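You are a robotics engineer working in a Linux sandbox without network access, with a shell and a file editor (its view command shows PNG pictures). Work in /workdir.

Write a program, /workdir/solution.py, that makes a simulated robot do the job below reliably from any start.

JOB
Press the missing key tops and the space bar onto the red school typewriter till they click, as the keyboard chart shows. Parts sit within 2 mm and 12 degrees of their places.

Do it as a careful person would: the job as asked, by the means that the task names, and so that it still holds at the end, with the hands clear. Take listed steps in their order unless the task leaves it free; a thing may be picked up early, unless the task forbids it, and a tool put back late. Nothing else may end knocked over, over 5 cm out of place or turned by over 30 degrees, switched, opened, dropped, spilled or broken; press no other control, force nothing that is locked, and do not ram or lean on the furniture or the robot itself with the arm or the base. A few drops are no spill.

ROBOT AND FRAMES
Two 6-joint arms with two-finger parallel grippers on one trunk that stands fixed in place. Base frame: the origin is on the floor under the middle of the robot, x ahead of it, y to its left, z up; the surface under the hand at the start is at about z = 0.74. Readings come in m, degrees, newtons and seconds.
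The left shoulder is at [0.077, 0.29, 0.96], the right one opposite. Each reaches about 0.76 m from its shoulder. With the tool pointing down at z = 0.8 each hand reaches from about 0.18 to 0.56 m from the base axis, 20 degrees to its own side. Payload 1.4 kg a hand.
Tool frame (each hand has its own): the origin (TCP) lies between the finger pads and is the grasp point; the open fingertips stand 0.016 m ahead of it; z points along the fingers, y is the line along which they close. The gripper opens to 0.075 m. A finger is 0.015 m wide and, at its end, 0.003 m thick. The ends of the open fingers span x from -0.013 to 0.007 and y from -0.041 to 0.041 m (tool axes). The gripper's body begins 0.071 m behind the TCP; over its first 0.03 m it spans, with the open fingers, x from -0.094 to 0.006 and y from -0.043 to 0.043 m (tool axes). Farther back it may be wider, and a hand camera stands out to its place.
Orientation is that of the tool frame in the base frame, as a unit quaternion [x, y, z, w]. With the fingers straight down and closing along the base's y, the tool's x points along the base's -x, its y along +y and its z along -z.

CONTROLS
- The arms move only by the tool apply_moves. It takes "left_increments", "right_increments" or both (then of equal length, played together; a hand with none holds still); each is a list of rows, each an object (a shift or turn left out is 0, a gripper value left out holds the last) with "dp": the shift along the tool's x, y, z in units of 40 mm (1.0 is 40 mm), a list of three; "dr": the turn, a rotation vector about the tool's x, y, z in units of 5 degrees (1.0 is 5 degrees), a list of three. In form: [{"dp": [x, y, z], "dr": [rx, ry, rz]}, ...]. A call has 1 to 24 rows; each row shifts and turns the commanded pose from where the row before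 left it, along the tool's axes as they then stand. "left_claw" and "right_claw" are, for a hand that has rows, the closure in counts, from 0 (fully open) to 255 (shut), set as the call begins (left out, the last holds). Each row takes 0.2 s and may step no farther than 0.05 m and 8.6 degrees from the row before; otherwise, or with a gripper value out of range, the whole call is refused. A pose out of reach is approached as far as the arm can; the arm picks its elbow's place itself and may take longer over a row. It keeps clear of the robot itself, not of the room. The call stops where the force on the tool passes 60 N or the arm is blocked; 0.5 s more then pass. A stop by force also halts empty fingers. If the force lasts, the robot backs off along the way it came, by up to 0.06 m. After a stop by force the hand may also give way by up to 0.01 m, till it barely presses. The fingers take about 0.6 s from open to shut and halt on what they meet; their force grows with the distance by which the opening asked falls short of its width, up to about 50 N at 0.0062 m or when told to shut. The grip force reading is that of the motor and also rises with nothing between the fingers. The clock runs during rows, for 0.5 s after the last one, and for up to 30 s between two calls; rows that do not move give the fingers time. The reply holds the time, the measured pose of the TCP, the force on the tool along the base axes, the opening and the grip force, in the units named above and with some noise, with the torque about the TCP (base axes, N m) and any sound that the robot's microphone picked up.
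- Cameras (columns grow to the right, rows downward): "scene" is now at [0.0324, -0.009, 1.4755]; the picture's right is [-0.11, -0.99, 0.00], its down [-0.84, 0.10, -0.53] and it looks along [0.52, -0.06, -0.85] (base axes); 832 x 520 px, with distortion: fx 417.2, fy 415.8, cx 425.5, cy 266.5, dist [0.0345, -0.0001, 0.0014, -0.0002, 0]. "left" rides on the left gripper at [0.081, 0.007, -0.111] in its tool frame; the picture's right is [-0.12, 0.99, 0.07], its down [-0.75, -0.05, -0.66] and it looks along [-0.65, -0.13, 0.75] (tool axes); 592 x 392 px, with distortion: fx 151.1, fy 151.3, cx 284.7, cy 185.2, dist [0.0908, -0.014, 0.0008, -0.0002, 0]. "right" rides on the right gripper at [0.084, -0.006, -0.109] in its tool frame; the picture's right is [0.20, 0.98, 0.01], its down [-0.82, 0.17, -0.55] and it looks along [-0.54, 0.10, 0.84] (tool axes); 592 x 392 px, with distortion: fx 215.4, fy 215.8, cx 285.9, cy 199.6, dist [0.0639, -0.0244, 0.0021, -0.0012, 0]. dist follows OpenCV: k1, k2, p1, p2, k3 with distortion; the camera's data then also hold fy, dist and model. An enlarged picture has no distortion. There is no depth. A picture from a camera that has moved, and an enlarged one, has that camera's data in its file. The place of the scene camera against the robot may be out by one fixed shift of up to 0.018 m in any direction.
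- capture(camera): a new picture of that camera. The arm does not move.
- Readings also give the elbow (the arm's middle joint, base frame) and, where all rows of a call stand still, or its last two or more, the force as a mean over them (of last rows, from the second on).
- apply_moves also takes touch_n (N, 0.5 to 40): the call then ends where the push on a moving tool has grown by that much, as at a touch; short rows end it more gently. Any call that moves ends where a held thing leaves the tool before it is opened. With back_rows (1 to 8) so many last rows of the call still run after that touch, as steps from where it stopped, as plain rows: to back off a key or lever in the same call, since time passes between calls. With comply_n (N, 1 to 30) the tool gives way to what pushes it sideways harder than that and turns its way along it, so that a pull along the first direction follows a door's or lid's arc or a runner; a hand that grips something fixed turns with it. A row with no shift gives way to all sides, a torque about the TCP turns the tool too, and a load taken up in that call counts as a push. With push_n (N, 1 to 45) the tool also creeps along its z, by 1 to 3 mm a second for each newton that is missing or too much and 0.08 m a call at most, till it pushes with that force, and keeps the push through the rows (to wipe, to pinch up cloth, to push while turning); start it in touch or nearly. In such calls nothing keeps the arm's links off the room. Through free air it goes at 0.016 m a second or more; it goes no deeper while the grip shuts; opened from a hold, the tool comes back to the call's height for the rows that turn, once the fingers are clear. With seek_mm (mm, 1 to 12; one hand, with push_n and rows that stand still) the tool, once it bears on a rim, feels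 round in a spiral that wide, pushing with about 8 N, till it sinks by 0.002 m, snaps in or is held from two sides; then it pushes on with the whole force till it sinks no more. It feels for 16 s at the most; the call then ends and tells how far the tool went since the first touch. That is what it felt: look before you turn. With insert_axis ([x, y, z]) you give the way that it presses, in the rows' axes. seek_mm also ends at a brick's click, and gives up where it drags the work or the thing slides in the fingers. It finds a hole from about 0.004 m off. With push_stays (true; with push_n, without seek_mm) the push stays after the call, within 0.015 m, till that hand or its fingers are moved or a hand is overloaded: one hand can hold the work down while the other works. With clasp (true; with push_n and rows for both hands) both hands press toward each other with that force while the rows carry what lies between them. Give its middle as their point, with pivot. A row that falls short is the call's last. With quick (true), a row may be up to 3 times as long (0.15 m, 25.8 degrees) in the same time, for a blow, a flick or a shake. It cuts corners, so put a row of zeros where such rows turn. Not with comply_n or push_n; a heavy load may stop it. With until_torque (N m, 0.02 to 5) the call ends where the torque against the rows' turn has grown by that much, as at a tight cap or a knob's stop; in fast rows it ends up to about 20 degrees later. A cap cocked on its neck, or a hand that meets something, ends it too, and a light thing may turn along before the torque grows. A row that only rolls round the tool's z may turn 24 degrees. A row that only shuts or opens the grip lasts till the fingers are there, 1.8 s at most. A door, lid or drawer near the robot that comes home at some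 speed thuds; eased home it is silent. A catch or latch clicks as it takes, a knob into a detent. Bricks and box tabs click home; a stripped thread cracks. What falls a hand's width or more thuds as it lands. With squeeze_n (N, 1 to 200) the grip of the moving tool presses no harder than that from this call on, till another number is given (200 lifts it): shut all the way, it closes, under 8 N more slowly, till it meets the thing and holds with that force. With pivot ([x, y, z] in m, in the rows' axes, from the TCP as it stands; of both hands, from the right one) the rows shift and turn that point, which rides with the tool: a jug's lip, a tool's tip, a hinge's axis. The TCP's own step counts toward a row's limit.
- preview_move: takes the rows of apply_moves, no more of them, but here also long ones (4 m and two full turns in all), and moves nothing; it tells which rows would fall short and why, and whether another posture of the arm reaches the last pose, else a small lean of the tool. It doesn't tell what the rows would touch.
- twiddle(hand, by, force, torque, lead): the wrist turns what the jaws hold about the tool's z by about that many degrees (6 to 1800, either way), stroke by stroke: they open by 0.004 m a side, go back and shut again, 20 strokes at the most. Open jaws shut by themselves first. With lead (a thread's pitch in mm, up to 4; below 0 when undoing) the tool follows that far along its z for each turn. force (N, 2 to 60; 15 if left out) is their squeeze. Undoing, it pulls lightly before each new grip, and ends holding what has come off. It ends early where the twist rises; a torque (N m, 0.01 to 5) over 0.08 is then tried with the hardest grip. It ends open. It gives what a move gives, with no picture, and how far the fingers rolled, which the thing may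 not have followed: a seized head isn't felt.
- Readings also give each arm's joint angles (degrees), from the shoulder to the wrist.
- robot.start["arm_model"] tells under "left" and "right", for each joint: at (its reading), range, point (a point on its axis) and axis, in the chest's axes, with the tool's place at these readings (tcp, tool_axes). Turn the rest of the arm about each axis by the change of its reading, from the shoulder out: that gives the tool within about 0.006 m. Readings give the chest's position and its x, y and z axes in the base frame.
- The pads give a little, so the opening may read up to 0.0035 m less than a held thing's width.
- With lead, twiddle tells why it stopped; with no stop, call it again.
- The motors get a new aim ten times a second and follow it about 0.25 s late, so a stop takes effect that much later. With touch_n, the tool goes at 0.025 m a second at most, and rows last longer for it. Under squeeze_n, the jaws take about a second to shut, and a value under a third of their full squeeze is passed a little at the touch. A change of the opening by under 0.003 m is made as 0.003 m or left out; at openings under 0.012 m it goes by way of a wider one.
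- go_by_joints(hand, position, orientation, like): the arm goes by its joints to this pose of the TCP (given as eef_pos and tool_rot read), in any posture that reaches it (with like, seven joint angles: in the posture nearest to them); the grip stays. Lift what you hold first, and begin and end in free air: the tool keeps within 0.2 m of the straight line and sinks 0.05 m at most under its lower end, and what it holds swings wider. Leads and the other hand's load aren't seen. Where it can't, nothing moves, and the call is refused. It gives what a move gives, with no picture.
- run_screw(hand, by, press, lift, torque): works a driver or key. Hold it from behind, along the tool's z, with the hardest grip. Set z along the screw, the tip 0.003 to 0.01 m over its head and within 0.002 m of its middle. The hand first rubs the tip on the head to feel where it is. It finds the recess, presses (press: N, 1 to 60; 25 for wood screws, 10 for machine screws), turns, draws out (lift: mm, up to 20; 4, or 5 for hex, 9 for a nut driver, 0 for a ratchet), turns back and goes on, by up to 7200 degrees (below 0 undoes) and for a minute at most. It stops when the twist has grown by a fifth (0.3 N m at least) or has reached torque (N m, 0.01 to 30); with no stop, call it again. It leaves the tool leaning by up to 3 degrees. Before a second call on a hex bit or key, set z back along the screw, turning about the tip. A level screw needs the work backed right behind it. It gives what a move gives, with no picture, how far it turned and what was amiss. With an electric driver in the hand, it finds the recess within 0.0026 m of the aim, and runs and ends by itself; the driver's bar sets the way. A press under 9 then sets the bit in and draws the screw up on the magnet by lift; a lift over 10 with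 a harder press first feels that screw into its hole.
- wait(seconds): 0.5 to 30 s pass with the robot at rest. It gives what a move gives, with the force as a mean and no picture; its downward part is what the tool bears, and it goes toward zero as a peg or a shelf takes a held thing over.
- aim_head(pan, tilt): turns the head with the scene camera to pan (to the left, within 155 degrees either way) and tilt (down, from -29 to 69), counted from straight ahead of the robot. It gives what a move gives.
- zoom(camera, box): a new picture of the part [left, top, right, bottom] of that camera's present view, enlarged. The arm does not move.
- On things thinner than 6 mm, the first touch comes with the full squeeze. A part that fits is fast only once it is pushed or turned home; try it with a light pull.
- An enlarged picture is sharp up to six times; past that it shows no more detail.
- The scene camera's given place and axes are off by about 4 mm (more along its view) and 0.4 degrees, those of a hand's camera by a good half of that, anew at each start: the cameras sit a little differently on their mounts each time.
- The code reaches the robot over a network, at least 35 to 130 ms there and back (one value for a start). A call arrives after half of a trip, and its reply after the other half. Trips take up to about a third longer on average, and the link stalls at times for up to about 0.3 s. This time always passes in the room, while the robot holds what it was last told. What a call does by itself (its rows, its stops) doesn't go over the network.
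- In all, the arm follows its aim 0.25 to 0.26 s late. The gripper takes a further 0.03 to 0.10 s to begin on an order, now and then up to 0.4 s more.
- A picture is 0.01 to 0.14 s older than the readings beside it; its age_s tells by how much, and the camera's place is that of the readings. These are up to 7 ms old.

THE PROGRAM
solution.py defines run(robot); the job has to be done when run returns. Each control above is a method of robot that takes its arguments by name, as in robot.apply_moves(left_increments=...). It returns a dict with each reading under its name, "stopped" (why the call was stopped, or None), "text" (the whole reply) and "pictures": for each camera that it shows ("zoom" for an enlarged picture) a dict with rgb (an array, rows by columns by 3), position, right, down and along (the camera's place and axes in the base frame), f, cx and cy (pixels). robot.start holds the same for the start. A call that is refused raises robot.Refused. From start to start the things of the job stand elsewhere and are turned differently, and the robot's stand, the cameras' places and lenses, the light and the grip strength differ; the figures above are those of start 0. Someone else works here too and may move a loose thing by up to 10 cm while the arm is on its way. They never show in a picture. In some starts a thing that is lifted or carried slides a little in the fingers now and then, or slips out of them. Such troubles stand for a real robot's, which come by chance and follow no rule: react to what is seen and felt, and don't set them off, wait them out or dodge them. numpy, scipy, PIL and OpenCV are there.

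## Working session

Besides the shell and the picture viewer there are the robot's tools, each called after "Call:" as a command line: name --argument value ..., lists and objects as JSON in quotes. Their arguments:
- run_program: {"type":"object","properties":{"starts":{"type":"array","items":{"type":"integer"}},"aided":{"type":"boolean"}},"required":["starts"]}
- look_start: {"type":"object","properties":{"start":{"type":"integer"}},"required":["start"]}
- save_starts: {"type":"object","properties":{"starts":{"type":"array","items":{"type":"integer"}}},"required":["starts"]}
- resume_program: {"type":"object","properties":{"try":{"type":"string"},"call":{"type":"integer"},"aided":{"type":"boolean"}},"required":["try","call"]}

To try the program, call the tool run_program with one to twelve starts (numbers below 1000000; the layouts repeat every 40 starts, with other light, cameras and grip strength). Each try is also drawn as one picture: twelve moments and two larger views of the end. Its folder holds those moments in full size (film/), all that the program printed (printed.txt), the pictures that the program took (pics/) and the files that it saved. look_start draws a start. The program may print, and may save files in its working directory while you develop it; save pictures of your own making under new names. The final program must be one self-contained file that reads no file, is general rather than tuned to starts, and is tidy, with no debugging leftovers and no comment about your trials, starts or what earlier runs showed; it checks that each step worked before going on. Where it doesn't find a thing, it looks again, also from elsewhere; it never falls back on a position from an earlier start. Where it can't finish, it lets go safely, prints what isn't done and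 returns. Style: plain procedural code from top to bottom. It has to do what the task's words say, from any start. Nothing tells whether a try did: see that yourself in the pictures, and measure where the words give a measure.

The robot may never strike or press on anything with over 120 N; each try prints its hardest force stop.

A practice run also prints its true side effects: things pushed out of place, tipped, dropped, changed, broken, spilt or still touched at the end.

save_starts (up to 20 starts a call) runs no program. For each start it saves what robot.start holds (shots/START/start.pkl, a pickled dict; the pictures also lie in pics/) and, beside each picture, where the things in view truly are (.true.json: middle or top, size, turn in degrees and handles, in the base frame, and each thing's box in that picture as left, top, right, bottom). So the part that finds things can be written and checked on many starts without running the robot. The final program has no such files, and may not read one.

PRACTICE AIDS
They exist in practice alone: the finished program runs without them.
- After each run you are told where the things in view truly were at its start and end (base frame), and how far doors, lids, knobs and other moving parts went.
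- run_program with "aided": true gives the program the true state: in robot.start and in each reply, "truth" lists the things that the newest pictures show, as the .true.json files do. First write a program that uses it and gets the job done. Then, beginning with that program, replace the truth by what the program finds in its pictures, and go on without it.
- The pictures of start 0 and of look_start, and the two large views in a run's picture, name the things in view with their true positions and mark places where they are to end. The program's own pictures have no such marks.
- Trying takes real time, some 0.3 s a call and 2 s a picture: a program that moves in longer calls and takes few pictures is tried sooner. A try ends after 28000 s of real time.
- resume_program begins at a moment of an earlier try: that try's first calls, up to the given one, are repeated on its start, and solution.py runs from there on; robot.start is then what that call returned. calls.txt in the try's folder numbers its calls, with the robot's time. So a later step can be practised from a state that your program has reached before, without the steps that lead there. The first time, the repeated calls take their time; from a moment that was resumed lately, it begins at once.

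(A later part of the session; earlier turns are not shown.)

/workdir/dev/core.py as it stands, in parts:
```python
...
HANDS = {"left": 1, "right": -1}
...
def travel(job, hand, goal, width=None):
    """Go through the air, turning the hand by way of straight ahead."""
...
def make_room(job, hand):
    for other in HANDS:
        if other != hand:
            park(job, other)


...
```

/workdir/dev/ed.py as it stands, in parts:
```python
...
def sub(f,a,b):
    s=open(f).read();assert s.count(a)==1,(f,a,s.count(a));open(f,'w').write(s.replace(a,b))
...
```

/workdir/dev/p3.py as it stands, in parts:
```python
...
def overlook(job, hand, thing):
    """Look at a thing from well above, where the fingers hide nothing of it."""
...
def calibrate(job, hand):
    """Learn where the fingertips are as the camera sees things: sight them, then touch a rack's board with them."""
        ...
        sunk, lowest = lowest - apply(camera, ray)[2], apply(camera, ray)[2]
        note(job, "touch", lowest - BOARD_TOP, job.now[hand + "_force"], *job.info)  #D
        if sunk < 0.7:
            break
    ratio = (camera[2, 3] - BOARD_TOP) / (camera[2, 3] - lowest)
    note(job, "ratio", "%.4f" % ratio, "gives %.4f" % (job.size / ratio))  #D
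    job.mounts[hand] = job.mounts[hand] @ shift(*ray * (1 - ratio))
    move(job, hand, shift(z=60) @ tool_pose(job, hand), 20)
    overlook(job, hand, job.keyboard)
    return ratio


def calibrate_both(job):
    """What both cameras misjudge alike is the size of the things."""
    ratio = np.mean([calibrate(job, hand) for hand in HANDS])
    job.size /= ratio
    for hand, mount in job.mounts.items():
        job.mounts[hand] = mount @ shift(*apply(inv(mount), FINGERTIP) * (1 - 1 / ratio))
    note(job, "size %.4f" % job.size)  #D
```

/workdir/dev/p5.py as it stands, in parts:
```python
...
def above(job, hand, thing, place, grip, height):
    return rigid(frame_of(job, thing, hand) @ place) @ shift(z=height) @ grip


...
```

```bash
cd /workdir && cat dev/p5.py dev/p9.py
```

```text
# ---------------------------------------------------------------- picking and pressing

def above(job, hand, thing, place, grip, height):
    return rigid(frame_of(job, thing, hand) @ place) @ shift(z=height) @ grip


def deviation(job, hand, thing, place, grip):
    """The pose, relative to a place, of a part held with this grip."""
    return inv(rigid(frame_of(job, thing, hand) @ place)) @ tool_pose(job, hand) @ inv(grip)


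def lift(job, hand, thing, height, stride=7, **options):
    move(job, hand, shift(*height * unit(frame_of(job, thing, hand)[:3, 2])) @ tool_pose(job, hand), stride, **options)


def approach(job, hand, thing, place, grip, height, width=None):
    """Travel to a height above a place on a thing, and look at it from there."""
    for attempt in range(4):
        travel(job, hand, above(job, hand, thing, place, grip, height), width)
        view = look(job, hand, thing, place[:3, 3])
        view and note(job, " approach", height, *job.info)  #D
        if view is None:
            overlook(job, hand, thing)
        elif norm(deviation(job, hand, thing, place, grip)[:2, 3]) < 25:
            return view
    raise Setback("lost from sight")


def look_closely(job, hand, thing, place):
    view = look(job, hand, thing, place[:3, 3], NEAR)
    if view is None:
        raise Setback("lost from sight")
    return view


def align(job, hand, thing, place, grip, height, tolerance, width=None):
    """Correct by looking till a part held with this grip would be straight above a place.

    Each correction comes in from the same side, so that the joints' friction and play stay the same.
    """
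    for attempt in range(8):
        goal = above(job, hand, thing, place, grip, height)
        aside = unit(np.cross([0, 0, 1], goal[:3, 3] - shoulder_of(hand)))
        detour = shift(*2.5 * aside + [0, 0, 5]) @ goal
        follow(job, hand, line(tool_pose(job, hand), detour, 10) + [detour] + line(detour, goal, 3), width)
        view = look_closely(job, hand, thing, place)
        off = shift(z=-height) @ deviation(job, hand, thing, place, grip)
        note(job, " align", height, off[:3, 3], turn_of(off), *job.info, "m1 a%d" % attempt)  #D
        if (abs(np.append(off[:3, 3], turn_of(off))) < np.array(tolerance) * (1 + attempt / 8)).all():
            return view
    raise Setback("the hand could not be brought to its place")


def width_in(job, part, grip):
    return job.size * abs(grip[:2, 1]) @ part.size[:2]


def pick(job, hand, part, grip):
    """Take a part from where it sits. Returns the tool's pose in the part's frame."""
    thing, place, width = part.on, part.place, width_in(job, part, grip)
    view = approach(job, hand, thing, place, grip, 35, width + 11)
    if part.name in GLYPHS:
        score, offset = match_glyph(view, frame_of(job, thing, hand) @ place, part.name, 4)
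        note(job, " on peg", score, offset)  #D
        if score < 0.62:
            part.on = None
            raise Setback("it is no longer in its place")
    align(job, hand, thing, place, grip, 9, (2.5, 2.5, 3, 3, 3, 3))
    align(job, hand, thing, place, grip, 0, (0.8, 0.8, 0.6, 2, 2, 2))
    play(job, hand, [{}] * 6, 0, squeeze_n=6)
    if abs(opening(job, hand) - width) > 1.2 or look(job, hand, thing, place[:3, 3], NEAR) is None:
        note(job, " opening", opening(job, hand))  #D
        play(job, hand, [{}] * 4, width + 11)
        raise Setback("the fingers did not close on it")
    part.on = hand
    held = inv(tool_pose(job, hand)) @ rigid(frame_of(job, thing, hand) @ place)
    note(job, " gripped", opening(job, hand), width, job.now[hand + "_grip_force"], held[:3, 3], turn_of(held @ grip), *job.info)  #D
    squared = turn(y=turn_of(held @ grip)[1]) @ inv(grip)
    squared[:3, 3] = held[:3, 3] * [1, 0, 1]
    lift(job, hand, thing, 35, 5, width=0, squeeze_n=12 if part.name in GLYPHS else 20)
    return inv(squared)


def check_hold(job, hand, part, grip):
    """Make sure that a part is still held. Returns the grip, corrected by how far the part has slid up or down."""
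    if opening(job, hand) < width_in(job, part, grip) - 2.2:
        note(job, " opening", opening(job, hand))  #D
        part.on = None
        raise Setback("it slipped from the fingers")
    pose = tool_pose(job, hand) @ inv(grip) @ scaled(job.size)
    view = snap(job, hand, pose[:3, 3], 8 if part.name in GLYPHS else 3)
    pickle.dump(dict(n=job.shots, held=pose, name=part.name), job.dump)  #D
    score, offset = match_glyph(view, pose, part.name, 9) if part.name in GLYPHS else (0, np.zeros(3))
    note(job, " held #%d" % job.shots, opening(job, hand), job.now[hand + "_grip_force"], score, offset)  #D
    if score < 0.55 or abs(offset @ grip[:3, 1]) > 1.5:
        return grip
    eye = (grip @ job.mounts[hand])[:3, 3]
    return shift(z=eye[2] * (norm(eye[:2]) / norm((eye - offset)[:2]) - 1)) @ grip


def set_down(job, hand, part, grip, thing, place):
    """Lower a held part till its stem is in the socket, and let it go there.

    The camera cannot tell how the part has shifted along the line of sight, so that is where the hand feels for the stem.
    """
    tolerance = (0.7, 0.7, 1.2, 2, 2, 2) if part.name in GLYPHS else (0.7, 0.7, 1.2, 2, 0.7, 0.5)
    approach(job, hand, thing, place, grip, 45)
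    grip = check_hold(job, hand, part, grip)
    align(job, hand, thing, place, grip, 16, (2.5, 2.5, 3, 3, 3, 3))
    sight = unit((grip @ job.mounts[hand])[:3, 3])
    job.sounds.clear()
    for slide in (0, 0, 1.5, -1.5, 3, -3):
        align(job, hand, thing, place, shift(*slide * sight) @ grip, 8.5, tolerance)
        grip = check_hold(job, hand, part, grip)
        trial = shift(*slide * sight) @ grip
        for _ in range(2):
            move(job, hand, above(job, hand, thing, place, trial, 2.2), 2)
            look_closely(job, hand, thing, place)
            off = deviation(job, hand, thing, place, trial)
            note(job, " lower", slide, off[:3, 3], turn_of(off), job.now[hand + "_force"], *job.info)  #D
            if off[2, 3] < 3.2:
                play(job, hand, [{}] * 4, opening(job, hand) + 4.5)
                note(job, " released", job.now[hand + "_force"], opening(job, hand), job.now[hand + "_grip_force"])  #D
                part.on, part.place = thing, place @ shift(z=0.6 * (thing is job.keyboard))
                lift(job, hand, thing, 22, 4)
                return
        lift(job, hand, thing, 9)
    raise Setback("its socket did not find the stem")


def press_home(job, hand, part, grip):
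    """Press a part that sits on its stem with the shut fingertips till it clicks."""
    keyboard = job.keyboard
    tips = shift(z=-apply(grip, FINGERTIP)[2]) @ grip
    view = approach(job, hand, keyboard, part.place, tips, 22, width=0)
    if part.name in GLYPHS:
        score, offset = match_glyph(view, frame_of(job, keyboard, hand) @ part.place, part.name, 4)
        note(job, " sits #%d" % job.shots, score, offset)  #D
        if score < 0.62:
            part.on = None
            raise Setback("it fell off its stem")
    for force in (20, 30, 40):
        align(job, hand, keyboard, part.place, tips, 5, (1.5, 1.5, 3, 4, 4, 4))
        down = -unit(frame_of(job, keyboard, hand)[:3, 2]) @ tool_pose(job, hand)[:3, :3]
        play(job, hand, [{"dp": (down * force / 320).tolist()}] * 16, touch_n=force)
        look(job, hand, keyboard, part.place[:3, 3], NEAR); off = deviation(job, hand, keyboard, part.place, tips)  #D
        note(job, " pushed", off[:3, 3], turn_of(off), job.now[hand + "_force"], force, *job.info)  #D
        lift(job, hand, keyboard, 30 + force / 2, 10)
        part.clicked = "snap" in "".join(job.sounds).split("pop")[-1]
        if part.clicked:
            part.place = part.place @ shift(z=-0.6)
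            break
    view = look(job, hand, keyboard, part.place[:3, 3], NEAR)  #D
    note(job, " SEATED", part.name.split()[-1], part.clicked, *(match_glyph(view, frame_of(job, keyboard, hand) @ part.place, part.name, 5) if part.name in GLYPHS and view else (1,)), *job.info)  #D


# ---------------------------------------------------------------- the job

def begin(robot):
    parts = [SimpleNamespace(name=name, size=PART_SIZES.get(name, KEY_SIZE), seat=shift(x + pitch * i, y, z),
                             on=None, place=None, clicked=False)
             for names, x, pitch, y, z in MISSING_ROWS for i, name in enumerate(names)]
    job = SimpleNamespace(robot=robot, now=robot.start, parts=parts, keyboard=None, racks=[], size=0.97,
                          mounts={}, calibrated=[], sounds=[])
    job.log = open("log.txt", "w"); job.dump = open("dump.pkl", "wb"); job.shots = 0  #D
    for hand in HANDS:
        picture = robot.start["pictures"][hand]
        eye = shift(*1000 * np.array(picture["position"]))
        axes = np.transpose([picture["right"], picture["down"], picture["along"]])
        eye[:3, :3] = Rotation.from_matrix(axes).as_matrix()
        job.mounts[hand] = inv(tool_pose(job, hand)) @ eye
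    return job


def attempt(job, step, *arguments):
    """Run a step. If it doesn't work out, raise the hands off the work and tell so."""
    try:
        step(job, *arguments)
        return True
    except (Setback, job.robot.Refused) as setback:
        note(job, "SETBACK", setback)  #D
        job.trouble = str(setback)
    for hand in HANDS:
        if tool_pose(job, hand)[2, 3] < 870:
            move(job, hand, shift(z=35) @ tool_pose(job, hand), 5)
    return False


def advance(job, part):
    """Carry a part on toward its seat, and press it home once it is there."""
    if part.name == "space bar" and np.any(plan_pull(job, 7)):
        return slide_rack(job, part.on, plan_pull(job, 7))
    carry = plan_carry(job, part, (part.on, part.place))
    note(job, "PART", part.name, carry.hand, carry.room, yaw_of(carry.grip) - 90, np.degrees(np.arcsin(-carry.grip[2, 0])), carry.target[1][:2, 3], time.process_time())  #D
    if carry.room < 3:
        raise Setback("out of reach")
    make_room(job, carry.hand)
    if not at_seat(job, part):
        source = part.on, part.place
        grip = pick(job, carry.hand, part, carry.grip)
        for target in (carry.target, carry.target, source, source):
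            if part.on == carry.hand:
                attempt(job, set_down, carry.hand, part, grip, *target)
    if at_seat(job, part) and norm(apply(carry.grip, FINGERTIP)) < 15:
        press_home(job, carry.hand, part, carry.grip)


def order_of_work(job):
    """Row by row, but first the keys that need a bare stem to change hands, and one whose peg is needed as a handle."""
    parts = [part for part in job.parts if part.on is not None]
    ranks = [-2 if part.name == "space bar" else -int(best_carry(job, part, (part.on, part.place), seats_of(job, part)).room < 14)
             for part in parts]
    if np.any(plan_pull(job, 7)):
        ranks = [-3 if part.on is job.parts[0].on and np.allclose(part.place[:3, 3], PEGS[7]) else rank for part, rank in zip(parts, ranks)]
    return [parts[i] for i in np.argsort(ranks, kind="stable")]


def run(robot):
    cv2.setNumThreads(1)
    job = begin(robot)
    if any(attempt(job, survey) and attempt(job, calibrate_both) for _ in range(2)):
        slide_typewriter(job)
        for part in order_of_work(job):
            if sum(part.clicked for part in job.parts) >= LIMIT: break  #D
            for _ in range(6):
                if part.on is not None and not part.clicked and not any(other.on in list(HANDS) for other in job.parts):
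                    attempt(job, advance, part)
    for hand in HANDS:
        attempt(job, park, hand)
    print("not done:", *[part.name for part in job.parts if not part.clicked])
```

```bash
cd /workdir && cat dev/p6.py
```

```text
# ---------------------------------------------------------------- sliding things within reach

def bench_of(job):
    """A level frame midway between the racks, with x toward the right one."""
    right, left = sorted((rack.level[:3, 3] for rack in job.racks), key=lambda middle: middle[1])
    return shift(*(left + right) / 2) @ turn(z=bearing_of(right - left))


def intrusion(job, poses):
    """How deep the typewriter, at these poses, would be in the room of each rack, the chart and the table's edge."""
    bench = bench_of(job)
    rooms = [(rack.level, FOOTPRINT, (-100, 100, -100, rack.back + 22)) for rack in job.racks]
    rooms += [(bench, CARRIAGE_CORNERS, (130, 900, 220, 900)), (bench, FOOTPRINT, (-900, 900, -900, -125))]
    depths = []
    for frame, points, (left, right, front, back) in rooms:
        x, y, _ = np.moveaxis(carried(inv(frame) @ poses, points), -1, 0)
        depths.append(np.min([x - left, right - x, y - front, back - y], axis=0).max(axis=-1))
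    return np.maximum(np.stack(depths, axis=-1), 0)


@lru_cache(maxsize=None)
def glides_of(*handle):
    """How the typewriter moves, step by step, if a point of it is drawn in each of many directions."""
    lever = np.subtract(handle, WEIGHT_CENTRE)
    glides = []
    for angle in np.radians(np.arange(0, 360, 15)):
        x, y = 20 * np.cos(angle), 20 * np.sin(angle)
        yaw = np.degrees((lever[0] * y - lever[1] * x) / (lever @ lever + FEET_RADIUS ** 2))
        step = shift(x, y) @ shift(*handle) @ turn(z=yaw) @ inv(shift(*handle))
        glides.append([np.linalg.matrix_power(step, count) for count in range(11)])
    return np.array(glides)


def plan_strokes(job):
    """Search for a few strokes that bring the typewriter between the racks, facing the robot.

    Each stroke is (hand, handle, grip, glide).
    """
    def misfit(poses):
        off = inv(goal) @ poses
        return np.maximum(norm(off[..., :2, 3], axis=-1), 30) + 5 * np.maximum(abs(bearing_of(off[..., :3, 0])), 10)

    bench, start = bench_of(job), job.keyboard.level
    goal = bench @ shift(0, np.clip(540 - norm(bench[:2, 3]), 30, 110))
    goal[1, 3] = np.clip(goal[1, 3], -50, 20)
    allowed = intrusion(job, start)
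    waiting, done = {"start": (misfit(start), 0, start, [])}, {}
    while waiting and len(done) < 300:
        cell = min(waiting, key=lambda cell: waiting[cell][0])
        _, spent, pose, strokes = done[cell] = waiting.pop(cell)
        if strokes and workable(SimpleNamespace(**vars(job) | {"keyboard": moved(job.keyboard, pose @ inv(start))}), 18):
            return strokes
        for handle, grips in typewriter_handles():
            glides, holds = glides_of(*handle[:2, 3]), list(product(HANDS, grips))
            poses, counts = pose @ glides, np.arange(glides.shape[1])
            rooms = np.array([reach_margin(hand, poses @ handle @ grip) for hand, grip in holds])
            rooms = np.minimum.accumulate(np.minimum(rooms, 30), axis=-1)
            bumps = np.maximum.accumulate(np.maximum(intrusion(job, poses) - allowed, 0).sum(axis=-1), axis=-1)
            costs = spent + 12 + 8 * bumps + (30 - rooms.max(axis=0)) / 3 + counts / 2
            totals = costs + misfit(poses)
            for way, count in np.argwhere((rooms.max(axis=0) > 10) & (counts > 1) & (bumps < 20)):
                end = poses[way, count]
                cell = (*np.round(end[:2, 3] / 40), round(yaw_of(end) / 12))
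                if cell not in done and totals[way, count] < waiting.get(cell, (np.inf,))[0]:
                    hand, grip = holds[rooms[:, way, count].argmax()]
                    stroke = hand, handle, grip, glides[way, 1:count + 1]
                    waiting[cell] = totals[way, count], costs[way, count], end, strokes + [stroke]
    return min(done.values(), key=lambda entry: entry[0])[3]


def typewriter_handles():
    return [(shift(*FRONT_RIM), [grip_pose(quarter, lean, 12) for lean in (40, 30, 50, 20, 10) for quarter in (90, -90)])]


def drag(job, thing, hand, handle, grip, glide, squeeze):
    """Take a thing by a handle and slide it over the table through the poses of a glide."""
    make_room(job, hand)
    approach(job, hand, thing, handle, grip, 45, 25)
    align(job, hand, thing, handle, grip, 20, (2, 2, 3, 3, 3, 3))
    align(job, hand, thing, handle, grip, 0, (1.2, 1.2, 2, 3, 3, 3))
    play(job, hand, [{}] * 6, 0, squeeze_n=6)
    note(job, " handle", opening(job, hand), job.now[hand + "_force"])  #D
    held = 2 < opening(job, hand) < 20
    if held:
        start = tool_pose(job, hand)
        way = [start] + [thing.level @ step @ inv(thing.level) @ start for step in glide]
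        follow(job, hand, [start] * 3 + [pose for pair in zip(way, way[1:]) for pose in line(*pair, 11)], 0, squeeze_n=squeeze)
        lag = inv(way[-1]) @ tool_pose(job, hand); note(job, " dragged", lag[:3, 3], turn_of(lag), opening(job, hand), job.now[hand + "_force"], job.now[hand + "_wrist_torque"])  #D
        if not job.now["stopped"]:
            reached = tool_pose(job, hand)
            move(job, hand, reached @ inv(way[-1]) @ reached)
        note(job, " eased", opening(job, hand), job.now[hand + "_force"], job.now[hand + "_wrist_torque"])  #D
        remember(thing, hand, tool_pose(job, hand) @ inv(start) @ thing.seen[hand])
    play(job, hand, [{}] * 4, 25)
    lift(job, hand, thing, 50)
    if look(job, hand, thing) is None:
        overlook(job, hand, thing)
    note(job, " slid", thing.level[:3, 3], yaw_of(thing.level), *job.info, *[(t["centre"], t["yaw"]) for t in job.truth or [] if "typew" in t["name"]])  #D
    if not held:
        raise Setback("the fingers found no hold to slide it by")


def moved(thing, change):
    return SimpleNamespace(level=change @ thing.level, seen={hand: change @ pose for hand, pose in thing.seen.items()})


def plan_pull(job, room):
    """The shortest pull on its rack that lets the space bar be carried: zero if it needs none, None if none helps."""
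    bar = job.parts[0]
    if not any(bar.on is rack for rack in job.racks):
        return np.zeros(3)
    for length, hand in product((0, 25, 35, 45, 60, 80, 100), HANDS):
        way = length * unit((shoulder_of(hand) - bar.on.level[:3, 3]) * [1, 1, 0])
        if plan_carry(job, bar, (moved(bar.on, shift(*way)), bar.place)).room > room + 5 * (length > 0):
            return way
    return None


def workable(job, room):
    return plan_pull(job, room) is not None and all(
        plan_carry(job, part, (part.on, part.place)).room > room for part in job.parts[1:] if part.on is not None)


def slide_typewriter(job):
    """Turn the typewriter to the robot and draw it near, but only till every part can be brought to its stem."""
    for _ in range(12):
        if workable(job, 9):
            return
        strokes = plan_strokes(job)
        note(job, "STROKES", job.keyboard.level[:3, 3], yaw_of(job.keyboard.level), [(s[0], len(s[3]), round(yaw_of(s[3][-1]))) for s in strokes], time.process_time())  #D
        if not strokes:
            return
        attempt(job, drag, job.keyboard, *strokes[0], 45)


def slide_rack(job, rack, way):
    """Slide a rack some way over the table, by the bare peg that best leads it."""
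    ahead = unit(way @ rack.level[:3, :3])
    pegs = [shift(x, y, PEG_TOP) for x, y, _ in PEGS
            if all(norm(part.place[:2, 3] - (x, y)) > 25 for part in parts_on(job, rack))]
    grips = [grip_pose(0, lean, 7) for lean in (20, 30, 40)]
    hand, peg, grip = max(product(HANDS, pegs, grips), key=lambda hold: (
        ease(job, hold[0], rack, *hold[1:]) + ease(job, hold[0], rack, shift(*norm(way) * ahead) @ hold[1], hold[2])
        + hold[1][:3, 3] @ ahead / 5 - abs(np.cross(hold[1][:3, 3], ahead)[2]) / 2))
    drag(job, rack, hand, peg, grip, [shift(*(norm(way) + 6) * ahead)], 15)
```

```bash
cd /workdir && cat dev/p1.py
```

```text
# ---------------------------------------------------------------- measuring in pictures

def chroma(rgb):
    rgb = np.float32(rgb)
    return rgb @ np.float32([[1, 0.5], [-1, 0.5], [0, -1]]) / (rgb.sum(axis=-1, keepdims=True) + 30)


def colour_of(name):
    return next((colour for legends, colour in COLOURS.items() if name in legends), IVORY)


def make_view(picture, eye):
    """Prepare a picture taken from the camera pose eye. White glare does not show in its colour layer."""
    rgb = picture["rgb"].astype(np.float32)
    red, green, blue = cv2.split(rgb)
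    lens = np.array([[picture["f"], 0, picture["cx"]], [0, picture["f"], picture["cy"]], [0, 0, 1]])
    colour = cv2.max(cv2.max(red, green), blue) - 0.9 * cv2.min(cv2.min(red, green), blue)
    return SimpleNamespace(eye=eye[:3, 3], matrix=lens @ inv(eye)[:3], focal=picture["f"], rgb=rgb,
                           grey=green, colour=colour, warmth=(red - blue) / (red + blue + 10))


def inside(view, pixels):
    rows, columns = view.grey.shape
    return ((pixels > 0) & (pixels < [columns - 1, rows - 1])).all(axis=-1)


def rectify(layer, matrix, columns, rows, step):
    """Resample the plane z = 0 of a frame, so many steps to either side of its origin."""
    grid = np.array([[step, 0, -columns * step], [0, step, -rows * step], [0, 0, 1]])
    return cv2.warpPerspective(layer, matrix[:, [0, 1, 3]] @ grid, (2 * columns + 1, 2 * rows + 1),
                               flags=cv2.INTER_LINEAR | cv2.WARP_INVERSE_MAP, borderMode=cv2.BORDER_REPLICATE)


@lru_cache(maxsize=None)
def template(letters, field, step, size=1.0):
    """Draw letters, given as (glyph, x), dark on a light field."""
    fine = 7
    shape = 2 * np.round(np.array(field) / step).astype(int) + 1
    sheet = np.full(shape[::-1] * fine, 255, np.uint8)
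    for glyph, x in letters:
        rings = [np.array([corner.split(",") for corner in ring.split()], float) for ring in GLYPHS[glyph].split("|")]
        rings = [(ring * size / 10 + [x, 0]) * fine / step + (shape * fine - 1) / 2 for ring in rings]
        cv2.fillPoly(sheet, [np.round(ring).astype(np.int32) for ring in rings], 0)
    sheet = cv2.resize(sheet.astype(np.float32), None, fx=1 / fine, fy=1 / fine, interpolation=cv2.INTER_AREA)
    return cv2.GaussianBlur(sheet, (0, 0), 0.6)


def match_glyph(view, pose, glyph, radius):
    """Seek a glyph near its expected pose. Returns the correlation and its offset in its own plane."""
    step = 0.5 if radius > 5 else 0.25
    field = GLYPH_FIELDS.get(glyph, (4.6, 4.6))
    matrix, spare = view.matrix @ pose, int(radius / step)
    best = 0.0, np.zeros(3)
    if matrix[2, 3] < 20:
        return best
    around = project(matrix, np.dstack([*np.mgrid[-4:5, -4:5][::-1] * step, np.zeros((9, 9))]))
    blur = np.exp(-((around - around[4, 4]) ** 2).sum(axis=2) / 1.3)
    wanted = cv2.filter2D(template(((glyph, 0),), field, step), -1, blur / blur.sum(), borderType=cv2.BORDER_REPLICATE)
    for layer in (view.grey, view.colour):
        patch = rectify(layer, matrix, wanted.shape[1] // 2 + spare, wanted.shape[0] // 2 + spare, step)
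        scores = cv2.matchTemplate(patch - patch.mean(), wanted, cv2.TM_CCOEFF_NORMED)
        _, score, _, (x, y) = cv2.minMaxLoc(scores)
        if score > best[0] + 0.03 and 0 < x < 2 * spare and 0 < y < 2 * spare:
            fractions = [(a - c) / min(2 * (a - 2 * b + c), -1e-9)
                         for a, b, c in (scores[y, x - 1:x + 2], scores[y - 1:y + 2, x])]
            offset = np.append((np.array([x, y]) + fractions - spare) * step, 0)
            corners = offset + [(u * field[0], v * field[1], 0) for u, v in product((-1, 1), repeat=2)]
            if inside(view, project(matrix, corners)).all():
                best = score, offset
    return best


def glyph_clues(view, pose, marks, radius):
    """A clue is a point of a model, the pixel where it shows, and the directions in which that counts."""
    clues = []
    for glyph, place in marks:
        score, offset = match_glyph(view, pose @ place, glyph, radius)
        if score > 0.72:
            clues.append((place[:3, 3], project(view.matrix @ pose @ place, offset), np.eye(2)))
    return clues


def outline_clues(view, pose, corners, layer, contrast, radius, spacing):
    """Clues along the silhouette of a convex body, which is brighter in the layer than what is round it."""
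    matrix = view.matrix @ pose
    pixels = project(matrix, corners)
    hull = cv2.convexHull(pixels.astype(np.float32), returnPoints=False).ravel()
    smooth = cv2.GaussianBlur(layer, (0, 0), 1.2)
    clues = []
    for a, b in zip(hull, np.roll(hull, -1)):
        count = int(round(norm(corners[b] - corners[a]) / spacing))
        if count == 0 or min(apply(matrix, corners[[a, b]])[:, 2]) < 5:
            continue
        along = unit(pixels[b] - pixels[a])
        outward = np.array([along[1], -along[0]])
        for share in (np.arange(count) + 0.5) / count:
            point = corners[a] + share * (corners[b] - corners[a])
            span = int(min(radius * view.focal / apply(matrix, point)[2], 60)) + 3
            line = project(matrix, point) + np.outer(np.arange(-span, span + 1), outward)
            line = line[inside(view, line)]
            if len(line) < span + 4:
                continue
            band = (line + np.outer([-2, 0, 2], along)[:, None]).astype(np.float32)
            profile = cv2.remap(smooth, band, None, cv2.INTER_LINEAR, borderMode=cv2.BORDER_REPLICATE).mean(axis=0)
            fall = profile[:-4] - profile[4:]
            k = int(fall.argmax())
            if fall[k] > contrast and 0 < k < len(fall) - 1:
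                fraction = (fall[k - 1] - fall[k + 1]) / min(2 * (fall[k - 1] - 2 * fall[k] + fall[k + 1]), -1e-9)
                clues.append((point, line[k + 2] + fraction * outward, 0.5 * np.outer(outward, outward)))
    return clues


def fit_pose(view, pose, clues, centre, tolerances, leeway=(30, 30, 30, 6, 6, 6)):
    """Fit a pose to clues, of which some are false.

    Returns the pose, which clues agree with it, and how uncertain the model's point centre remains.
    """
    if not clues:
        return pose, np.zeros(0, bool), np.inf
    points, pixels, senses = (np.array(column) for column in zip(*clues))
    prior = np.diag((0.3 / np.array(leeway)) ** 2)
    total = np.zeros(6)
    for tolerance in np.repeat(tolerances, 3):
        matrix = view.matrix @ pose
        shown = project(matrix, points)
        errors = (senses @ (shown - pixels)[..., None])[..., 0]
        slopes = senses @ (matrix[:2, :3] - shown[..., None] * matrix[2, :3]) / apply(matrix, points)[:, 2:, None]
        slopes = np.concatenate([slopes, np.radians(np.cross((points - centre)[:, None], slopes))], axis=2)
        weights = 1 / (1 + (norm(errors, axis=1) / tolerance) ** 2) ** 2
        normal = np.einsum("n,nij,nik->jk", weights, slopes, slopes) + prior * tolerance ** 2
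        change = -np.linalg.solve(normal, np.einsum("n,nij,ni->j", weights, slopes, errors)
                                  + prior @ total * tolerance ** 2)
        total += change
        pose = pose @ shift(*(centre + change[:3])) @ turn(*change[3:]) @ shift(*-centre)
    return pose, weights > 0.25, 0.15 * np.sqrt(np.trace(inv(normal)[:3, :3]))


def board_corners(back):
    return np.array(list(product((-BOARD_SIDE, BOARD_SIDE), (BOARD_FRONT, back), (BOARD_TOP, BOARD_BOTTOM))))


def locate(view, pose, marks, centre, radii, back=None, back_hidden=False):
    """Refine the pose of the keyboard, or of a rack whose board ends at back. None if it isn't there."""
    expected = apply(pose, centre)
    for radius in radii:
        clues = glyph_clues(view, pose, marks, radius)
        glyphs = len(clues)
        if back:
            edges = outline_clues(view, pose, board_corners(back), view.warmth, 0.1, radius, 7)
            clues += [clue for clue in edges if clue[0][1] < 60 or not back_hidden]
        pose, agree, doubt = fit_pose(view, pose, clues, centre, np.geomspace(1.5 * radius, max(0.7, radius / 8), 4))
    locate.info = (int(agree[:glyphs].sum()), glyphs, int(agree[glyphs:].sum()), len(agree) - glyphs, round(float(doubt), 2))  #D
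    letters, edges = agree[:glyphs].sum(), agree[glyphs:].sum()
    enough = letters + edges / 5 >= 7 and (letters >= 3 or norm(apply(pose, centre) - expected) < radii[0])
    return pose if enough and agree.mean() > 0.55 and doubt < 1.5 and pose[2, 2] > 0.95 * norm(pose[:3, 2]) else None


def spot(view, layer, wanted, plane, step, extent):
    """Search a level plane for a pattern that is turned any way. Returns the best correlation and its pose."""
    count = int(extent / step)
    layer = cv2.GaussianBlur(layer, (0, 0), 0.4 * step * view.focal / norm(plane[:3, 3] - view.eye))
    found = []
    for yaw in np.arange(0, 360, 250 / wanted.shape[1]):
        patch = rectify(layer, view.matrix @ plane @ turn(z=yaw), count, count, step)
        patch[::2, ::2] += layer.std() / 4
        _, score, _, corner = cv2.minMaxLoc(cv2.matchTemplate(patch, wanted, cv2.TM_CCOEFF_NORMED))
        x, y = (np.array(corner) + np.array(wanted.shape[1::-1]) // 2 - count) * step
        found.append((score, plane @ turn(z=yaw) @ shift(x, y)))
    return max(found, key=lambda item: item[0])


def spot_keyboard(view, aim, size):
    """A first guess of the keyboard's pose, from the colours of its two full rows and the housing behind them."""
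    middle, step = np.array([-4, -53, 58]), 3
    sheet = np.full((17, 61, 3), RED)
    for legends, x, pitch, y, _ in FITTED_ROWS[:2]:
        for i, name in enumerate(legends[:10]):
            column, row = np.round(([x + pitch * i, y] - middle[:2]) / step).astype(int) + [30, 8]
            sheet[max(row - 3, 0):row + 4, max(column - 3, 0):] = colour_of(name)
    score, pose = spot(view, chroma(view.rgb), chroma(sheet), shift(*aim[:2], 800) @ scaled(size), step, 270)
    spot.score = score  #D
    return pose @ shift(*-middle) if score > 0.62 else None


def spot_rack(view, aim, size):
    """A first guess of a rack's pose, from its label."""
    wanted = template(tuple(LABEL), (31, 4.5), 1.0, LABEL_SIZE)
    score, pose = spot(view, view.grey, wanted, shift(*aim[:2], 752) @ scaled(size), 1.0, 170)
    spot.score = score  #D
    return pose @ shift(0, -LABEL_Y, -LABEL_Z) if score > 0.58 else None


def keyboard_marks():
    return [(glyph, shift(x + pitch * i, y, z))
            for legends, x, pitch, y, z in FITTED_ROWS for i, glyph in enumerate(legends)]


def label_marks():
    return [(glyph, shift(x, LABEL_Y, LABEL_Z) @ scaled(LABEL_SIZE)) for glyph, x in LABEL]
```

```bash
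cd /workdir && cat dev/ed.py && python3 - <<'E'
import sys; sys.path.insert(0,'dev')
from ed import *
sub('dev/p3.py','''    overlook(job, hand, job.keyboard)
    return ratio
''','''    return ratio
''')
sub('dev/p3.py','''    ratio = np.mean([calibrate(job, hand) for hand in HANDS])
''','''    for hand in HANDS:
        if hand not in job.ratios:
            job.ratios[hand] = calibrate(job, hand)
    ratio = np.mean(list(job.ratios.values()))
''')
sub('dev/p9.py','calibrated=[]','ratios={}')
sub('dev/p5.py','''    for attempt in range(4):
        travel(job, hand, above(job, hand, thing, place, grip, height), width)
''','''    if hand not in thing.seen:
        overlook(job, hand, thing)
    for _ in range(4):
        travel(job, hand, above(job, hand, thing, place, grip, height), width)
''')
sub('dev/p9.py','''    make_room(job, carry.hand)
''','''    make_room(job, carry.hand)
    if carry.hand not in job.keyboard.seen:
        return overlook(job, carry.hand, job.keyboard)
''')
E
python3 dev/build.py && cat dev/lg.sh dev/sm.py
```

```text
import re
def sub(f,a,b):
    s=open(f).read();assert s.count(a)==1,(f,a,s.count(a));open(f,'w').write(s.replace(a,b))
def func(f,name,new):
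    s=open(f).read();m=re.search(r'^def %s\(.*?(?=^\n\n|\Z)'%name,s,re.S|re.M);assert m,name
    open(f,'w').write(s[:m.start()]+(new.strip('\n')+'\n' if new.strip() else '')+s[m.end()+(0 if new.strip() else 2):])
#!/bin/bash
awk -v a=$2 -v b=$3 '$1+0>=a && $1+0<=b' /workdir/runs/$1/log.txt | sed -E "s/ +/ /g; s/\[ /[/g; s/ \]/]/g; s/'stopped': //; s/stopped in row [0-9]+ \([a-z]+ hand\)://; s/the (left|right) tool went since the first touch/went/" | cut -c1-${4:-150}
import sys,re,glob
for run in sys.argv[1:]:
  for d in sorted(glob.glob('/workdir/runs/%s/log.txt'%run)):
    t=open(d).read();print('==',d.split('/')[-2],*re.findall(r'\d size (\S+)\n',t));ok=0
    for b in re.split(r'\n(?= *[\d.]+ PART)',t)[1:]:
        m=re.match(r' *([\d.]+) PART (space bar|\S+) (\S)\S+ (\S+) (\S+) (\S+)',b)
        snd=re.findall(r"heard'?:? '?([a-z, ]+)",b);sb=re.findall(r'SETBACK (.*)',b);se=re.findall(r'SEATED \S+ (\S+) (\S+)',b)
        low=re.findall(r'lower (\S+) \[ *(\S+) +(\S+) +(\S+?) *\]',b);pu=re.findall(r'pushed (\[.*?\])',b)
        if se and se[0][0]=='True' and float(se[0][1])>.7 and snd==['snap'] and len(low)<=2 and len(pu)==1: ok+=1;continue
        if 'approach' not in b and not sb: print(' ',m[2],'unreach',m[4],end=';');continue
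        ns=re.findall(r'#(\d+)',b) or ['?']
        print('  %s %s %s q%.0f l%.0f #%s-%s'%(m[1],m[2],m[3],float(m[5]),float(m[6]),ns[0],ns[-1]),'grip',*re.findall(r'gripped (\S+ \S+)',b),*re.findall(r'opening (\S+)',b),'held',*re.findall(r'held (#\d+ \S+)',b)[:1],'low',*['%s:%.1f'%(x[0],float(x[3])) for x in low],'push',len(pu),','.join(snd),*sb,*[x[1] for x in se])
    print('  ok',ok)
```

Call:
run_program --starts '[16,3,24,27]' --aided true

```text
start 16: the program ran to its end; ended at 236 s after 225 calls; force stops 0; side effects: none; picture: runs/022_start16/film.png
truly, at the start (base frame, m): red school typewriter middle [0.69, 0.064, 0.814], turned -180.0 degrees; space bar middle [0.581, -0.265, 0.76], turned -94.0 degrees; letter a key top middle [0.458, -0.256, 0.76], turned -94.0 degrees; letter s key top middle [0.526, 0.384, 0.76], turned -100.0 degrees; letter d key top middle [0.437, 0.353, 0.76], turned -100.0 degrees; letter f key top middle [0.496, -0.305, 0.76], turned -94.0 degrees; letter g key top middle [0.47, 0.299, 0.76], turned -100.0 degrees; letter h key top middle [0.455, -0.302, 0.76], turned -94.0 degrees; letter j key top middle [0.499, -0.259, 0.76], turned -94.0 degrees; letter k key top middle [0.51, 0.292, 0.76], turned -100.0 degrees; letter l key top middle [0.486, 0.392, 0.76], turned -100.0 degrees; letter z key top middle [0.429, 0.306, 0.76], turned -100.0 degrees; letter x key top middle [0.54, -0.262, 0.76], turned -94.0 degrees; letter c key top middle [0.503, -0.212, 0.76], turned -94.0 degrees; letter v key top middle [0.445, 0.399, 0.76], turned -100.0 degrees; letter b key top middle [0.544, -0.215, 0.76], turned -94.0 degrees
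truly, at the end (base frame, m): red school typewriter middle [0.715, 0.055, 0.814], turned 174.0 degrees; space bar middle [0.581, -0.265, 0.76], turned -94.0 degrees; letter a key top middle [0.458, -0.256, 0.76], turned -94.0 degrees; letter s key top middle [0.526, 0.384, 0.76], turned -100.0 degrees; letter d key top middle [0.437, 0.353, 0.76], turned -100.0 degrees; letter f key top middle [0.496, -0.305, 0.76], turned -94.0 degrees; letter g key top middle [0.47, 0.299, 0.76], turned -100.0 degrees; letter h key top middle [0.455, -0.302, 0.76], turned -94.0 degrees; letter j key top middle [0.499, -0.259, 0.76], turned -94.0 degrees; letter k key top middle [0.51, 0.292, 0.76], turned -100.0 degrees; letter l key top middle [0.652, 0.145, 0.785], turned 171.0 degrees; letter z key top middle [0.429, 0.306, 0.76], turned -100.0 degrees; letter x key top middle [0.54, -0.262, 0.76], turned -94.0 degrees; letter c key top middle [0.503, -0.212, 0.76], turned -94.0 degrees; letter v key top middle [0.445, 0.399, 0.76], turned -100.0 degrees; letter b key top middle [0.544, -0.215, 0.76], turned -94.0 degrees
not done: space bar SHIFT M B V C X Z SHIFT K J H G F D S A

start 3: the program crashed; ended at 153 s after 154 calls; force stops 0; side effects: none; picture: runs/022_start3/film.png
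truly, at the start (base frame, m): red school typewriter middle [0.583, 0.052, 0.805], turned 175.0 degrees; space bar middle [0.459, -0.236, 0.753], turned 100.0 degrees; letter a key top middle [0.34, -0.256, 0.752], turned -80.0 degrees; letter s key top middle [0.417, 0.406, 0.752], turned -93.0 degrees; letter d key top middle [0.334, 0.365, 0.752], turned -93.0 degrees; letter f key top middle [0.387, -0.294, 0.752], turned -80.0 degrees; letter g key top middle [0.372, 0.317, 0.752], turned -93.0 degrees; letter h key top middle [0.348, -0.301, 0.752], turned -80.0 degrees; letter j key top middle [0.38, -0.249, 0.752], turned -80.0 degrees; letter k key top middle [0.412, 0.315, 0.752], turned -93.0 degrees; letter l key top middle [0.377, 0.408, 0.752], turned -93.0 degrees; letter z key top middle [0.332, 0.319, 0.752], turned -93.0 degrees; letter x key top middle [0.419, -0.242, 0.752], turned -80.0 degrees; letter c key top middle [0.372, -0.204, 0.752], turned -80.0 degrees; letter v key top middle [0.337, 0.411, 0.752], turned -93.0 degrees; letter b key top middle [0.412, -0.197, 0.752], turned -80.0 degrees
truly, at the end (base frame, m): red school typewriter middle [0.583, 0.052, 0.805], turned 175.0 degrees; space bar middle [0.459, -0.236, 0.753], turned 100.0 degrees; letter a key top middle [0.34, -0.256, 0.752], turned -80.0 degrees; letter s key top middle [0.417, 0.406, 0.752], turned -93.0 degrees; letter d key top middle [0.334, 0.365, 0.752], turned -93.0 degrees; letter f key top middle [0.387, -0.294, 0.752], turned -80.0 degrees; letter g key top middle [0.372, 0.317, 0.752], turned -93.0 degrees; letter h key top middle [0.348, -0.301, 0.752], turned -80.0 degrees; letter j key top middle [0.38, -0.249, 0.752], turned -80.0 degrees;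 letter k key top middle [0.412, 0.315, 0.752], turned -93.0 degrees; letter l key top middle [0.377, 0.408, 0.752], turned -93.0 degrees; letter z key top middle [0.332, 0.319, 0.752], turned -93.0 degrees; letter x key top middle [0.419, -0.242, 0.752], turned -80.0 degrees; letter c key top middle [0.372, -0.204, 0.752], turned -80.0 degrees; letter v key top middle [0.337, 0.411, 0.752], turned -93.0 degrees; letter b key top middle [0.412, -0.197, 0.752], turned -80.0 degrees
Traceback (most recent call last):
  File "solution.py", line 1198, in run
    attempt(job, advance, part)
    ~~~~~~~^^^^^^^^^^^^^^^^^^^^
  File "solution.py", line 1147, in attempt
    step(job, *arguments)
    ~~~~^^^^^^^^^^^^^^^^^
  File "solution.py", line 1161, in advance
    return slide_rack(job, part.on, plan_pull(job, 7))
  File "solution.py", line 1120, in slide_rack
    hand, peg, grip = max(product(HANDS, pegs, grips), key=lambda hold: (
                      ~~~^^^^^^^^^^^^^^^^^^^^^^^^^^^^^^^^^^^^^^^^^^^^^^^^
ValueError: max() iterable argument is empty

start 24: the program ran to its end; ended at 1586 s after 1848 calls; force stops 0; side effects: none; picture: runs/022_start24/film.png
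truly, at the start (base frame, m): red school typewriter middle [0.648, 0.129, 0.814], turned -99.0 degrees; space bar middle [0.629, -0.203, 0.763], turned -80.0 degrees; letter a key top middle [0.514, -0.223, 0.763], turned -80.0 degrees; letter s key top middle [0.531, 0.432, 0.763], turned -63.0 degrees; letter d key top middle [0.481, 0.357, 0.763], turned -63.0 degrees; letter f key top middle [0.56, -0.261, 0.763], turned -80.0 degrees; letter g key top middle [0.536, 0.335, 0.763], turned -63.0 degrees; letter h key top middle [0.522, -0.267, 0.763], turned -80.0 degrees; letter j key top middle [0.553, -0.217, 0.763], turned -80.0 degrees; letter k key top middle [0.571, 0.352, 0.763], turned -63.0 degrees; letter l key top middle [0.496, 0.414, 0.763], turned -63.0 degrees; letter z key top middle [0.501, 0.317, 0.763], turned -63.0 degrees; letter x key top middle [0.591, -0.21, 0.763], turned -80.0 degrees; letter c key top middle [0.545, -0.173, 0.763], turned -80.0 degrees; letter v key top middle [0.461, 0.397, 0.763], turned -63.0 degrees; letter b key top middle [0.583, -0.166, 0.763], turned -80.0 degrees
truly, at the end (base frame, m): red school typewriter middle [0.67, 0.124, 0.814], turned -93.0 degrees; space bar middle [0.629, -0.203, 0.763], turned -80.0 degrees; letter a key top middle [0.5, -0.226, 0.759], turned -86.0 degrees; letter s key top middle [0.531, 0.432, 0.763], turned -63.0 degrees; letter f key top middle [0.558, -0.234, 0.759], turned -156.0 degrees; letter h key top middle [0.567, 0.018, 0.778], turned -93.0 degrees; letter j key top middle [0.554, -0.216, 0.772], turned -80.0 degrees; letter k key top middle [0.571, 0.352, 0.763], turned -63.0 degrees; letter l key top middle [0.496, 0.414, 0.763], turned -63.0 degrees; letter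 x key top middle [0.428, 0.05, 0.75], turned -18.0 degrees; letter c key top middle [0.521, -0.076, 0.75], turned -129.0 degrees; letter v key top middle [0.574, 0.139, 0.778], turned -93.0 degrees; letter b key top middle [0.552, -0.216, 0.763], turned -79.0 degrees; letter n key top middle [0.572, 0.105, 0.778], turned -93.0 degrees; letter m key top middle [0.507, -0.18, 0.763], turned -80.0 degrees; shift key top middle [0.516, 0.375, 0.763], turned -63.0 degrees
not done: space bar SHIFT M B C X Z SHIFT L K J H G F D S A

start 27: the program ran to its end; ended at 275 s after 251 calls; force stops 0; side effects: none; picture: runs/022_start27/film.png
truly, at the start (base frame, m): red school typewriter middle [0.668, 0.001, 0.809], turned -179.0 degrees; space bar middle [0.574, -0.316, 0.756], turned 87.0 degrees; letter s key top middle [0.536, 0.303, 0.755], turned -100.0 degrees; letter d key top middle [0.448, 0.271, 0.755], turned -100.0 degrees; letter f key top middle [0.49, -0.358, 0.755], turned -93.0 degrees; letter g key top middle [0.48, 0.218, 0.755], turned -100.0 degrees; letter h key top middle [0.449, -0.356, 0.755], turned -93.0 degrees; letter k key top middle [0.52, 0.211, 0.755], turned -100.0 degrees; letter z key top middle [0.44, 0.225, 0.755], turned -100.0 degrees; letter b key top middle [0.536, -0.268, 0.755], turned -93.0 degrees; letter n key top middle [0.528, 0.257, 0.755], turned -100.0 degrees; letter m key top middle [0.454, -0.263, 0.755], turned -93.0 degrees; shift key top middle [0.488, 0.264, 0.755], turned -100.0 degrees; shift key top middle [0.531, -0.361, 0.755], turned -93.0 degrees; key top rack middle [0.485, 0.264, 0.744], turned -100.0 degrees; key top rack middle [0.504, -0.313, 0.744], turned -93.0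 degrees
truly, at the end (base frame, m): red school typewriter middle [0.668, 0.001, 0.809], turned -179.0 degrees; space bar middle [0.574, -0.316, 0.756], turned 87.0 degrees; letter a key top middle [0.452, -0.31, 0.755], turned -93.0 degrees; letter d key top middle [0.448, 0.271, 0.755], turned -100.0 degrees; letter f key top middle [0.49, -0.358, 0.755], turned -93.0 degrees; letter g key top middle [0.48, 0.218, 0.755], turned -100.0 degrees; letter h key top middle [0.449, -0.356, 0.755], turned -93.0 degrees; letter j key top middle [0.493, -0.312, 0.755], turned -93.0 degrees; letter k key top middle [0.55, 0.101, 0.772], turned -178.0 degrees; letter l key top middle [0.595, 0.083, 0.781], turned -179.0 degrees; letter z key top middle [0.44, 0.225, 0.755], turned -100.0 degrees; letter x key top middle [0.533, -0.314, 0.755], turned -93.0 degrees; letter c key top middle [0.495, -0.265, 0.755], turned -93.0 degrees; letter b key top middle [0.536, -0.268, 0.755], turned -93.0 degrees; letter n key top middle [0.641, 0.102, 0.772], turned -180.0 degrees; letter m key top middle [0.454, -0.263, 0.755], turned -93.0 degrees
not done: space bar SHIFT M B V C X Z SHIFT K J H G F D S A
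```

```bash
cd /workdir && dev/lg.sh 022_start16 60 240 190 | grep -v " align" | head -90
```

```text
 60.1 approach 45 #44 (18, 18, 0, 0, 0.11) [-3.3, -15.0, 4.3]
 63.6 LOST #46 (1, 1, 0, 0, 22.65) None
 63.6 SETBACK lost from sight
 65.9 STROKES [680.87 70.49 754.21] -179.48 [('left', 10, 43), ('right', 8, 34)] 9.78
 67.5 approach 45 #47 (16, 16, 0, 0, 0.14) [-1.6, 0.1, 0.3]
 71.0 LOST #49 (1, 1, 0, 0, 22.65) None
 71.0 SETBACK lost from sight
 73.3 STROKES [681.15 69.44 754.4] -179.51 [('left', 10, 43), ('left', 2, 9), ('left', 6, 25)] 10.25
 75.0 approach 45 #50 (16, 16, 0, 0, 0.14) [-1.4, -0.7, 2.0]
 78.5 LOST #52 (1, 1, 0, 0, 22.65) None
 78.5 SETBACK lost from sight
 80.8 STROKES [680.88 69.33 753.82] -179.42 [('left', 10, 43), ('left', 2, 9), ('left', 6, 25)] 10.76
 82.5 approach 45 #53 (16, 16, 0, 0, 0.15) [-1.5, -0.7, 1.5]
 86.0 LOST #55 (1, 1, 0, 0, 22.66) None
 86.0 SETBACK lost from sight
 88.3 STROKES [680.85 70.12 753.72] -179.48 [('left', 10, 43), ('right', 8, 34)] 11.22
 89.9 approach 45 #56 (16, 16, 0, 0, 0.14) [-1.3, 0.6, 1.1]
 93.4 LOST #58 (1, 1, 0, 0, 22.64) None
 93.4 SETBACK lost from sight
 95.7 STROKES [680.71 69.92 753.64] -179.48 [('left', 10, 43), ('right', 8, 34)] 11.66
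 97.4 approach 45 #59 (16, 16, 0, 0, 0.15) [-1.3, 0.0, 1.1]
 101.0 LOST #61 (1, 1, 0, 0, 22.65) None
 101.0 SETBACK lost from sight
 103.3 STROKES [681.26 70.02 753.69] -179.45 [('left', 10, 43), ('right', 10, 43)] 12.1
 105.0 approach 45 #62 (16, 16, 0, 0, 0.14) [-0.7, -0.3, 1.4]
 106.9 LOST #63 (6, 6, 0, 0, 0.18) None
 106.9 SETBACK lost from sight
 109.2 STROKES [682.09 70.39 755.03] -179.34 [('left', 10, 43), ('left', 2, 9), ('left', 6, 25)] 12.57
 110.7 approach 45 #64 (16, 16, 0, 0, 0.15) [-0.2, 0.8, -0.4]
 114.2 LOST #66 (1, 1, 0, 0, 22.68) None
 114.2 SETBACK lost from sight
 116.5 STROKES [680.25 68.7 753.43] -179.59 [('left', 10, 43), ('left', 2, 9), ('left', 6, 25)] 13.03
 118.1 approach 45 #67 (16, 16, 0, 0, 0.15) [-1.6, -0.7, 1.2]
 121.7 LOST #69 (1, 1, 0, 0, 22.66) None
 121.7 SETBACK lost from sight
 124.0 STROKES [680.45 68.95 753.33] -179.61 [('left', 10, 43), ('left', 2, 9), ('left', 6, 25)] 13.53
 125.7 approach 45 #70 (16, 16, 0, 0, 0.15) [-1.4, 0.4, 2.0]
 127.5 LOST #71 (6, 7, 0, 0, 0.18) None
 127.5 SETBACK lost from sight
 129.8 STROKES [681.97 68.69 755.3] -179.45 [('left', 10, 43), ('left', 2, 9), ('left', 6, 25)] 13.98
 131.3 approach 45 #72 (16, 16, 0, 0, 0.14) [-0.4, -1.2, -0.5]
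 133.2 LOST #73 (5, 6, 0, 0, 0.19) None
 133.2 SETBACK lost from sight
 135.4 STROKES [682.54 69.8 754.7] -179.37 [('left', 10, 43), ('left', 2, 9), ('left', 6, 25)] 14.47
 136.8 approach 45 #74 (16, 16, 0, 0, 0.14) [0.1, 0.7, 0.2]
 140.3 LOST #76 (1, 1, 0, 0, 22.66) None
 140.3 SETBACK lost from sight
 142.7 PART space bar right -145.92 90.0 35.0 [8. -124.6] 14.83
 142.7 SETBACK out of reach
 145.0 PART space bar right -145.92 90.0 35.0 [8. -124.6] 14.89
 145.0 SETBACK out of reach
 147.2 PART space bar right -145.92 90.0 35.0 [8. -124.6] 14.96
 147.2 SETBACK out of reach
 147.2 PART space bar right -145.92 90.0 35.0 [8. -124.6] 15.02
 147.2 SETBACK out of reach
 147.2 PART space bar right -145.92 90.0 35.0 [8. -124.6] 15.08
 147.2 SETBACK out of reach
 147.2 PART space bar right -145.92 90.0 35.0 [8. -124.6] 15.14
 147.2 SETBACK out of reach
 147.2 PART SHIFT right -89.71 90.0 35.0 [111.05 -106.2] 15.22
 147.2 SETBACK out of reach
 147.2 PART SHIFT right -89.71 90.0 35.0 [111.05 -106.2] 15.31
 147.2 SETBACK out of reach
 147.2 PART SHIFT right -89.71 90.0 35.0 [111.05 -106.2] 15.39
 147.2 SETBACK out of reach
 147.2 PART SHIFT right -89.71 90.0 35.0 [111.05 -106.2] 15.47
 147.2 SETBACK out of reach
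 147.2 PART SHIFT right -89.71 90.0 35.0 [111.05 -106.2] 15.55
 147.2 SETBACK out of reach
 147.2 PART SHIFT right -89.71 90.0 35.0 [111.05 -106.2] 15.63
 147.2 SETBACK out of reach
 147.2 PART M left -35.09 0.0 40.0 [111.05 -106.2] 15.71
 147.2 SETBACK out of reach
 147.2 PART M left -35.09 0.0 40.0 [111.05 -106.2] 15.8
 147.2 SETBACK out of reach
 147.2 PART M left -35.09 0.0 40.0 [111.05 -106.2] 15.88
 147.2 SETBACK out of reach
 147.2 PART M left -35.09 0.0 40.0 [111.05 -106.2] 15.96
 147.2 SETBACK out of reach
 147.2 PART M left -35.09 0.0 40.0 [111.05 -106.2] 16.04
 147.2 SETBACK out of reach
 147.2 PART M left -35.09 0.0 40.0 [111.05 -106.2] 16.12
 147.2 SETBACK out of reach
 147.2 PART N left 10.96 90.0 35.0 [18.46 -105.05] 16.2
 152.0 approach 35 #77 (16, 16, 52, 54, 0.06) [5.2, 2.9, 0.1]
 152.0 on peg 0.92 [-0.15 0.04 0.]
 160.9 gripped 12.9 12.23 5.7 [2.74 0.33 13.02] [0.1 -0.15 -0.06] #82 (13, 14, 54, 54, 0.05) [-0.3, -0.1, -0.0]
 166.3 approach 45 #83 (19, 19, 0, 0, 0.11) [-1.3, 5.1, 0.1]
 166.3 held #84 12.6 10.8 0.52 [-0.5 0.12 0.]
 174.0 held #90 12.6 10.2 0.53 [-0.51 0.05 0.]
```

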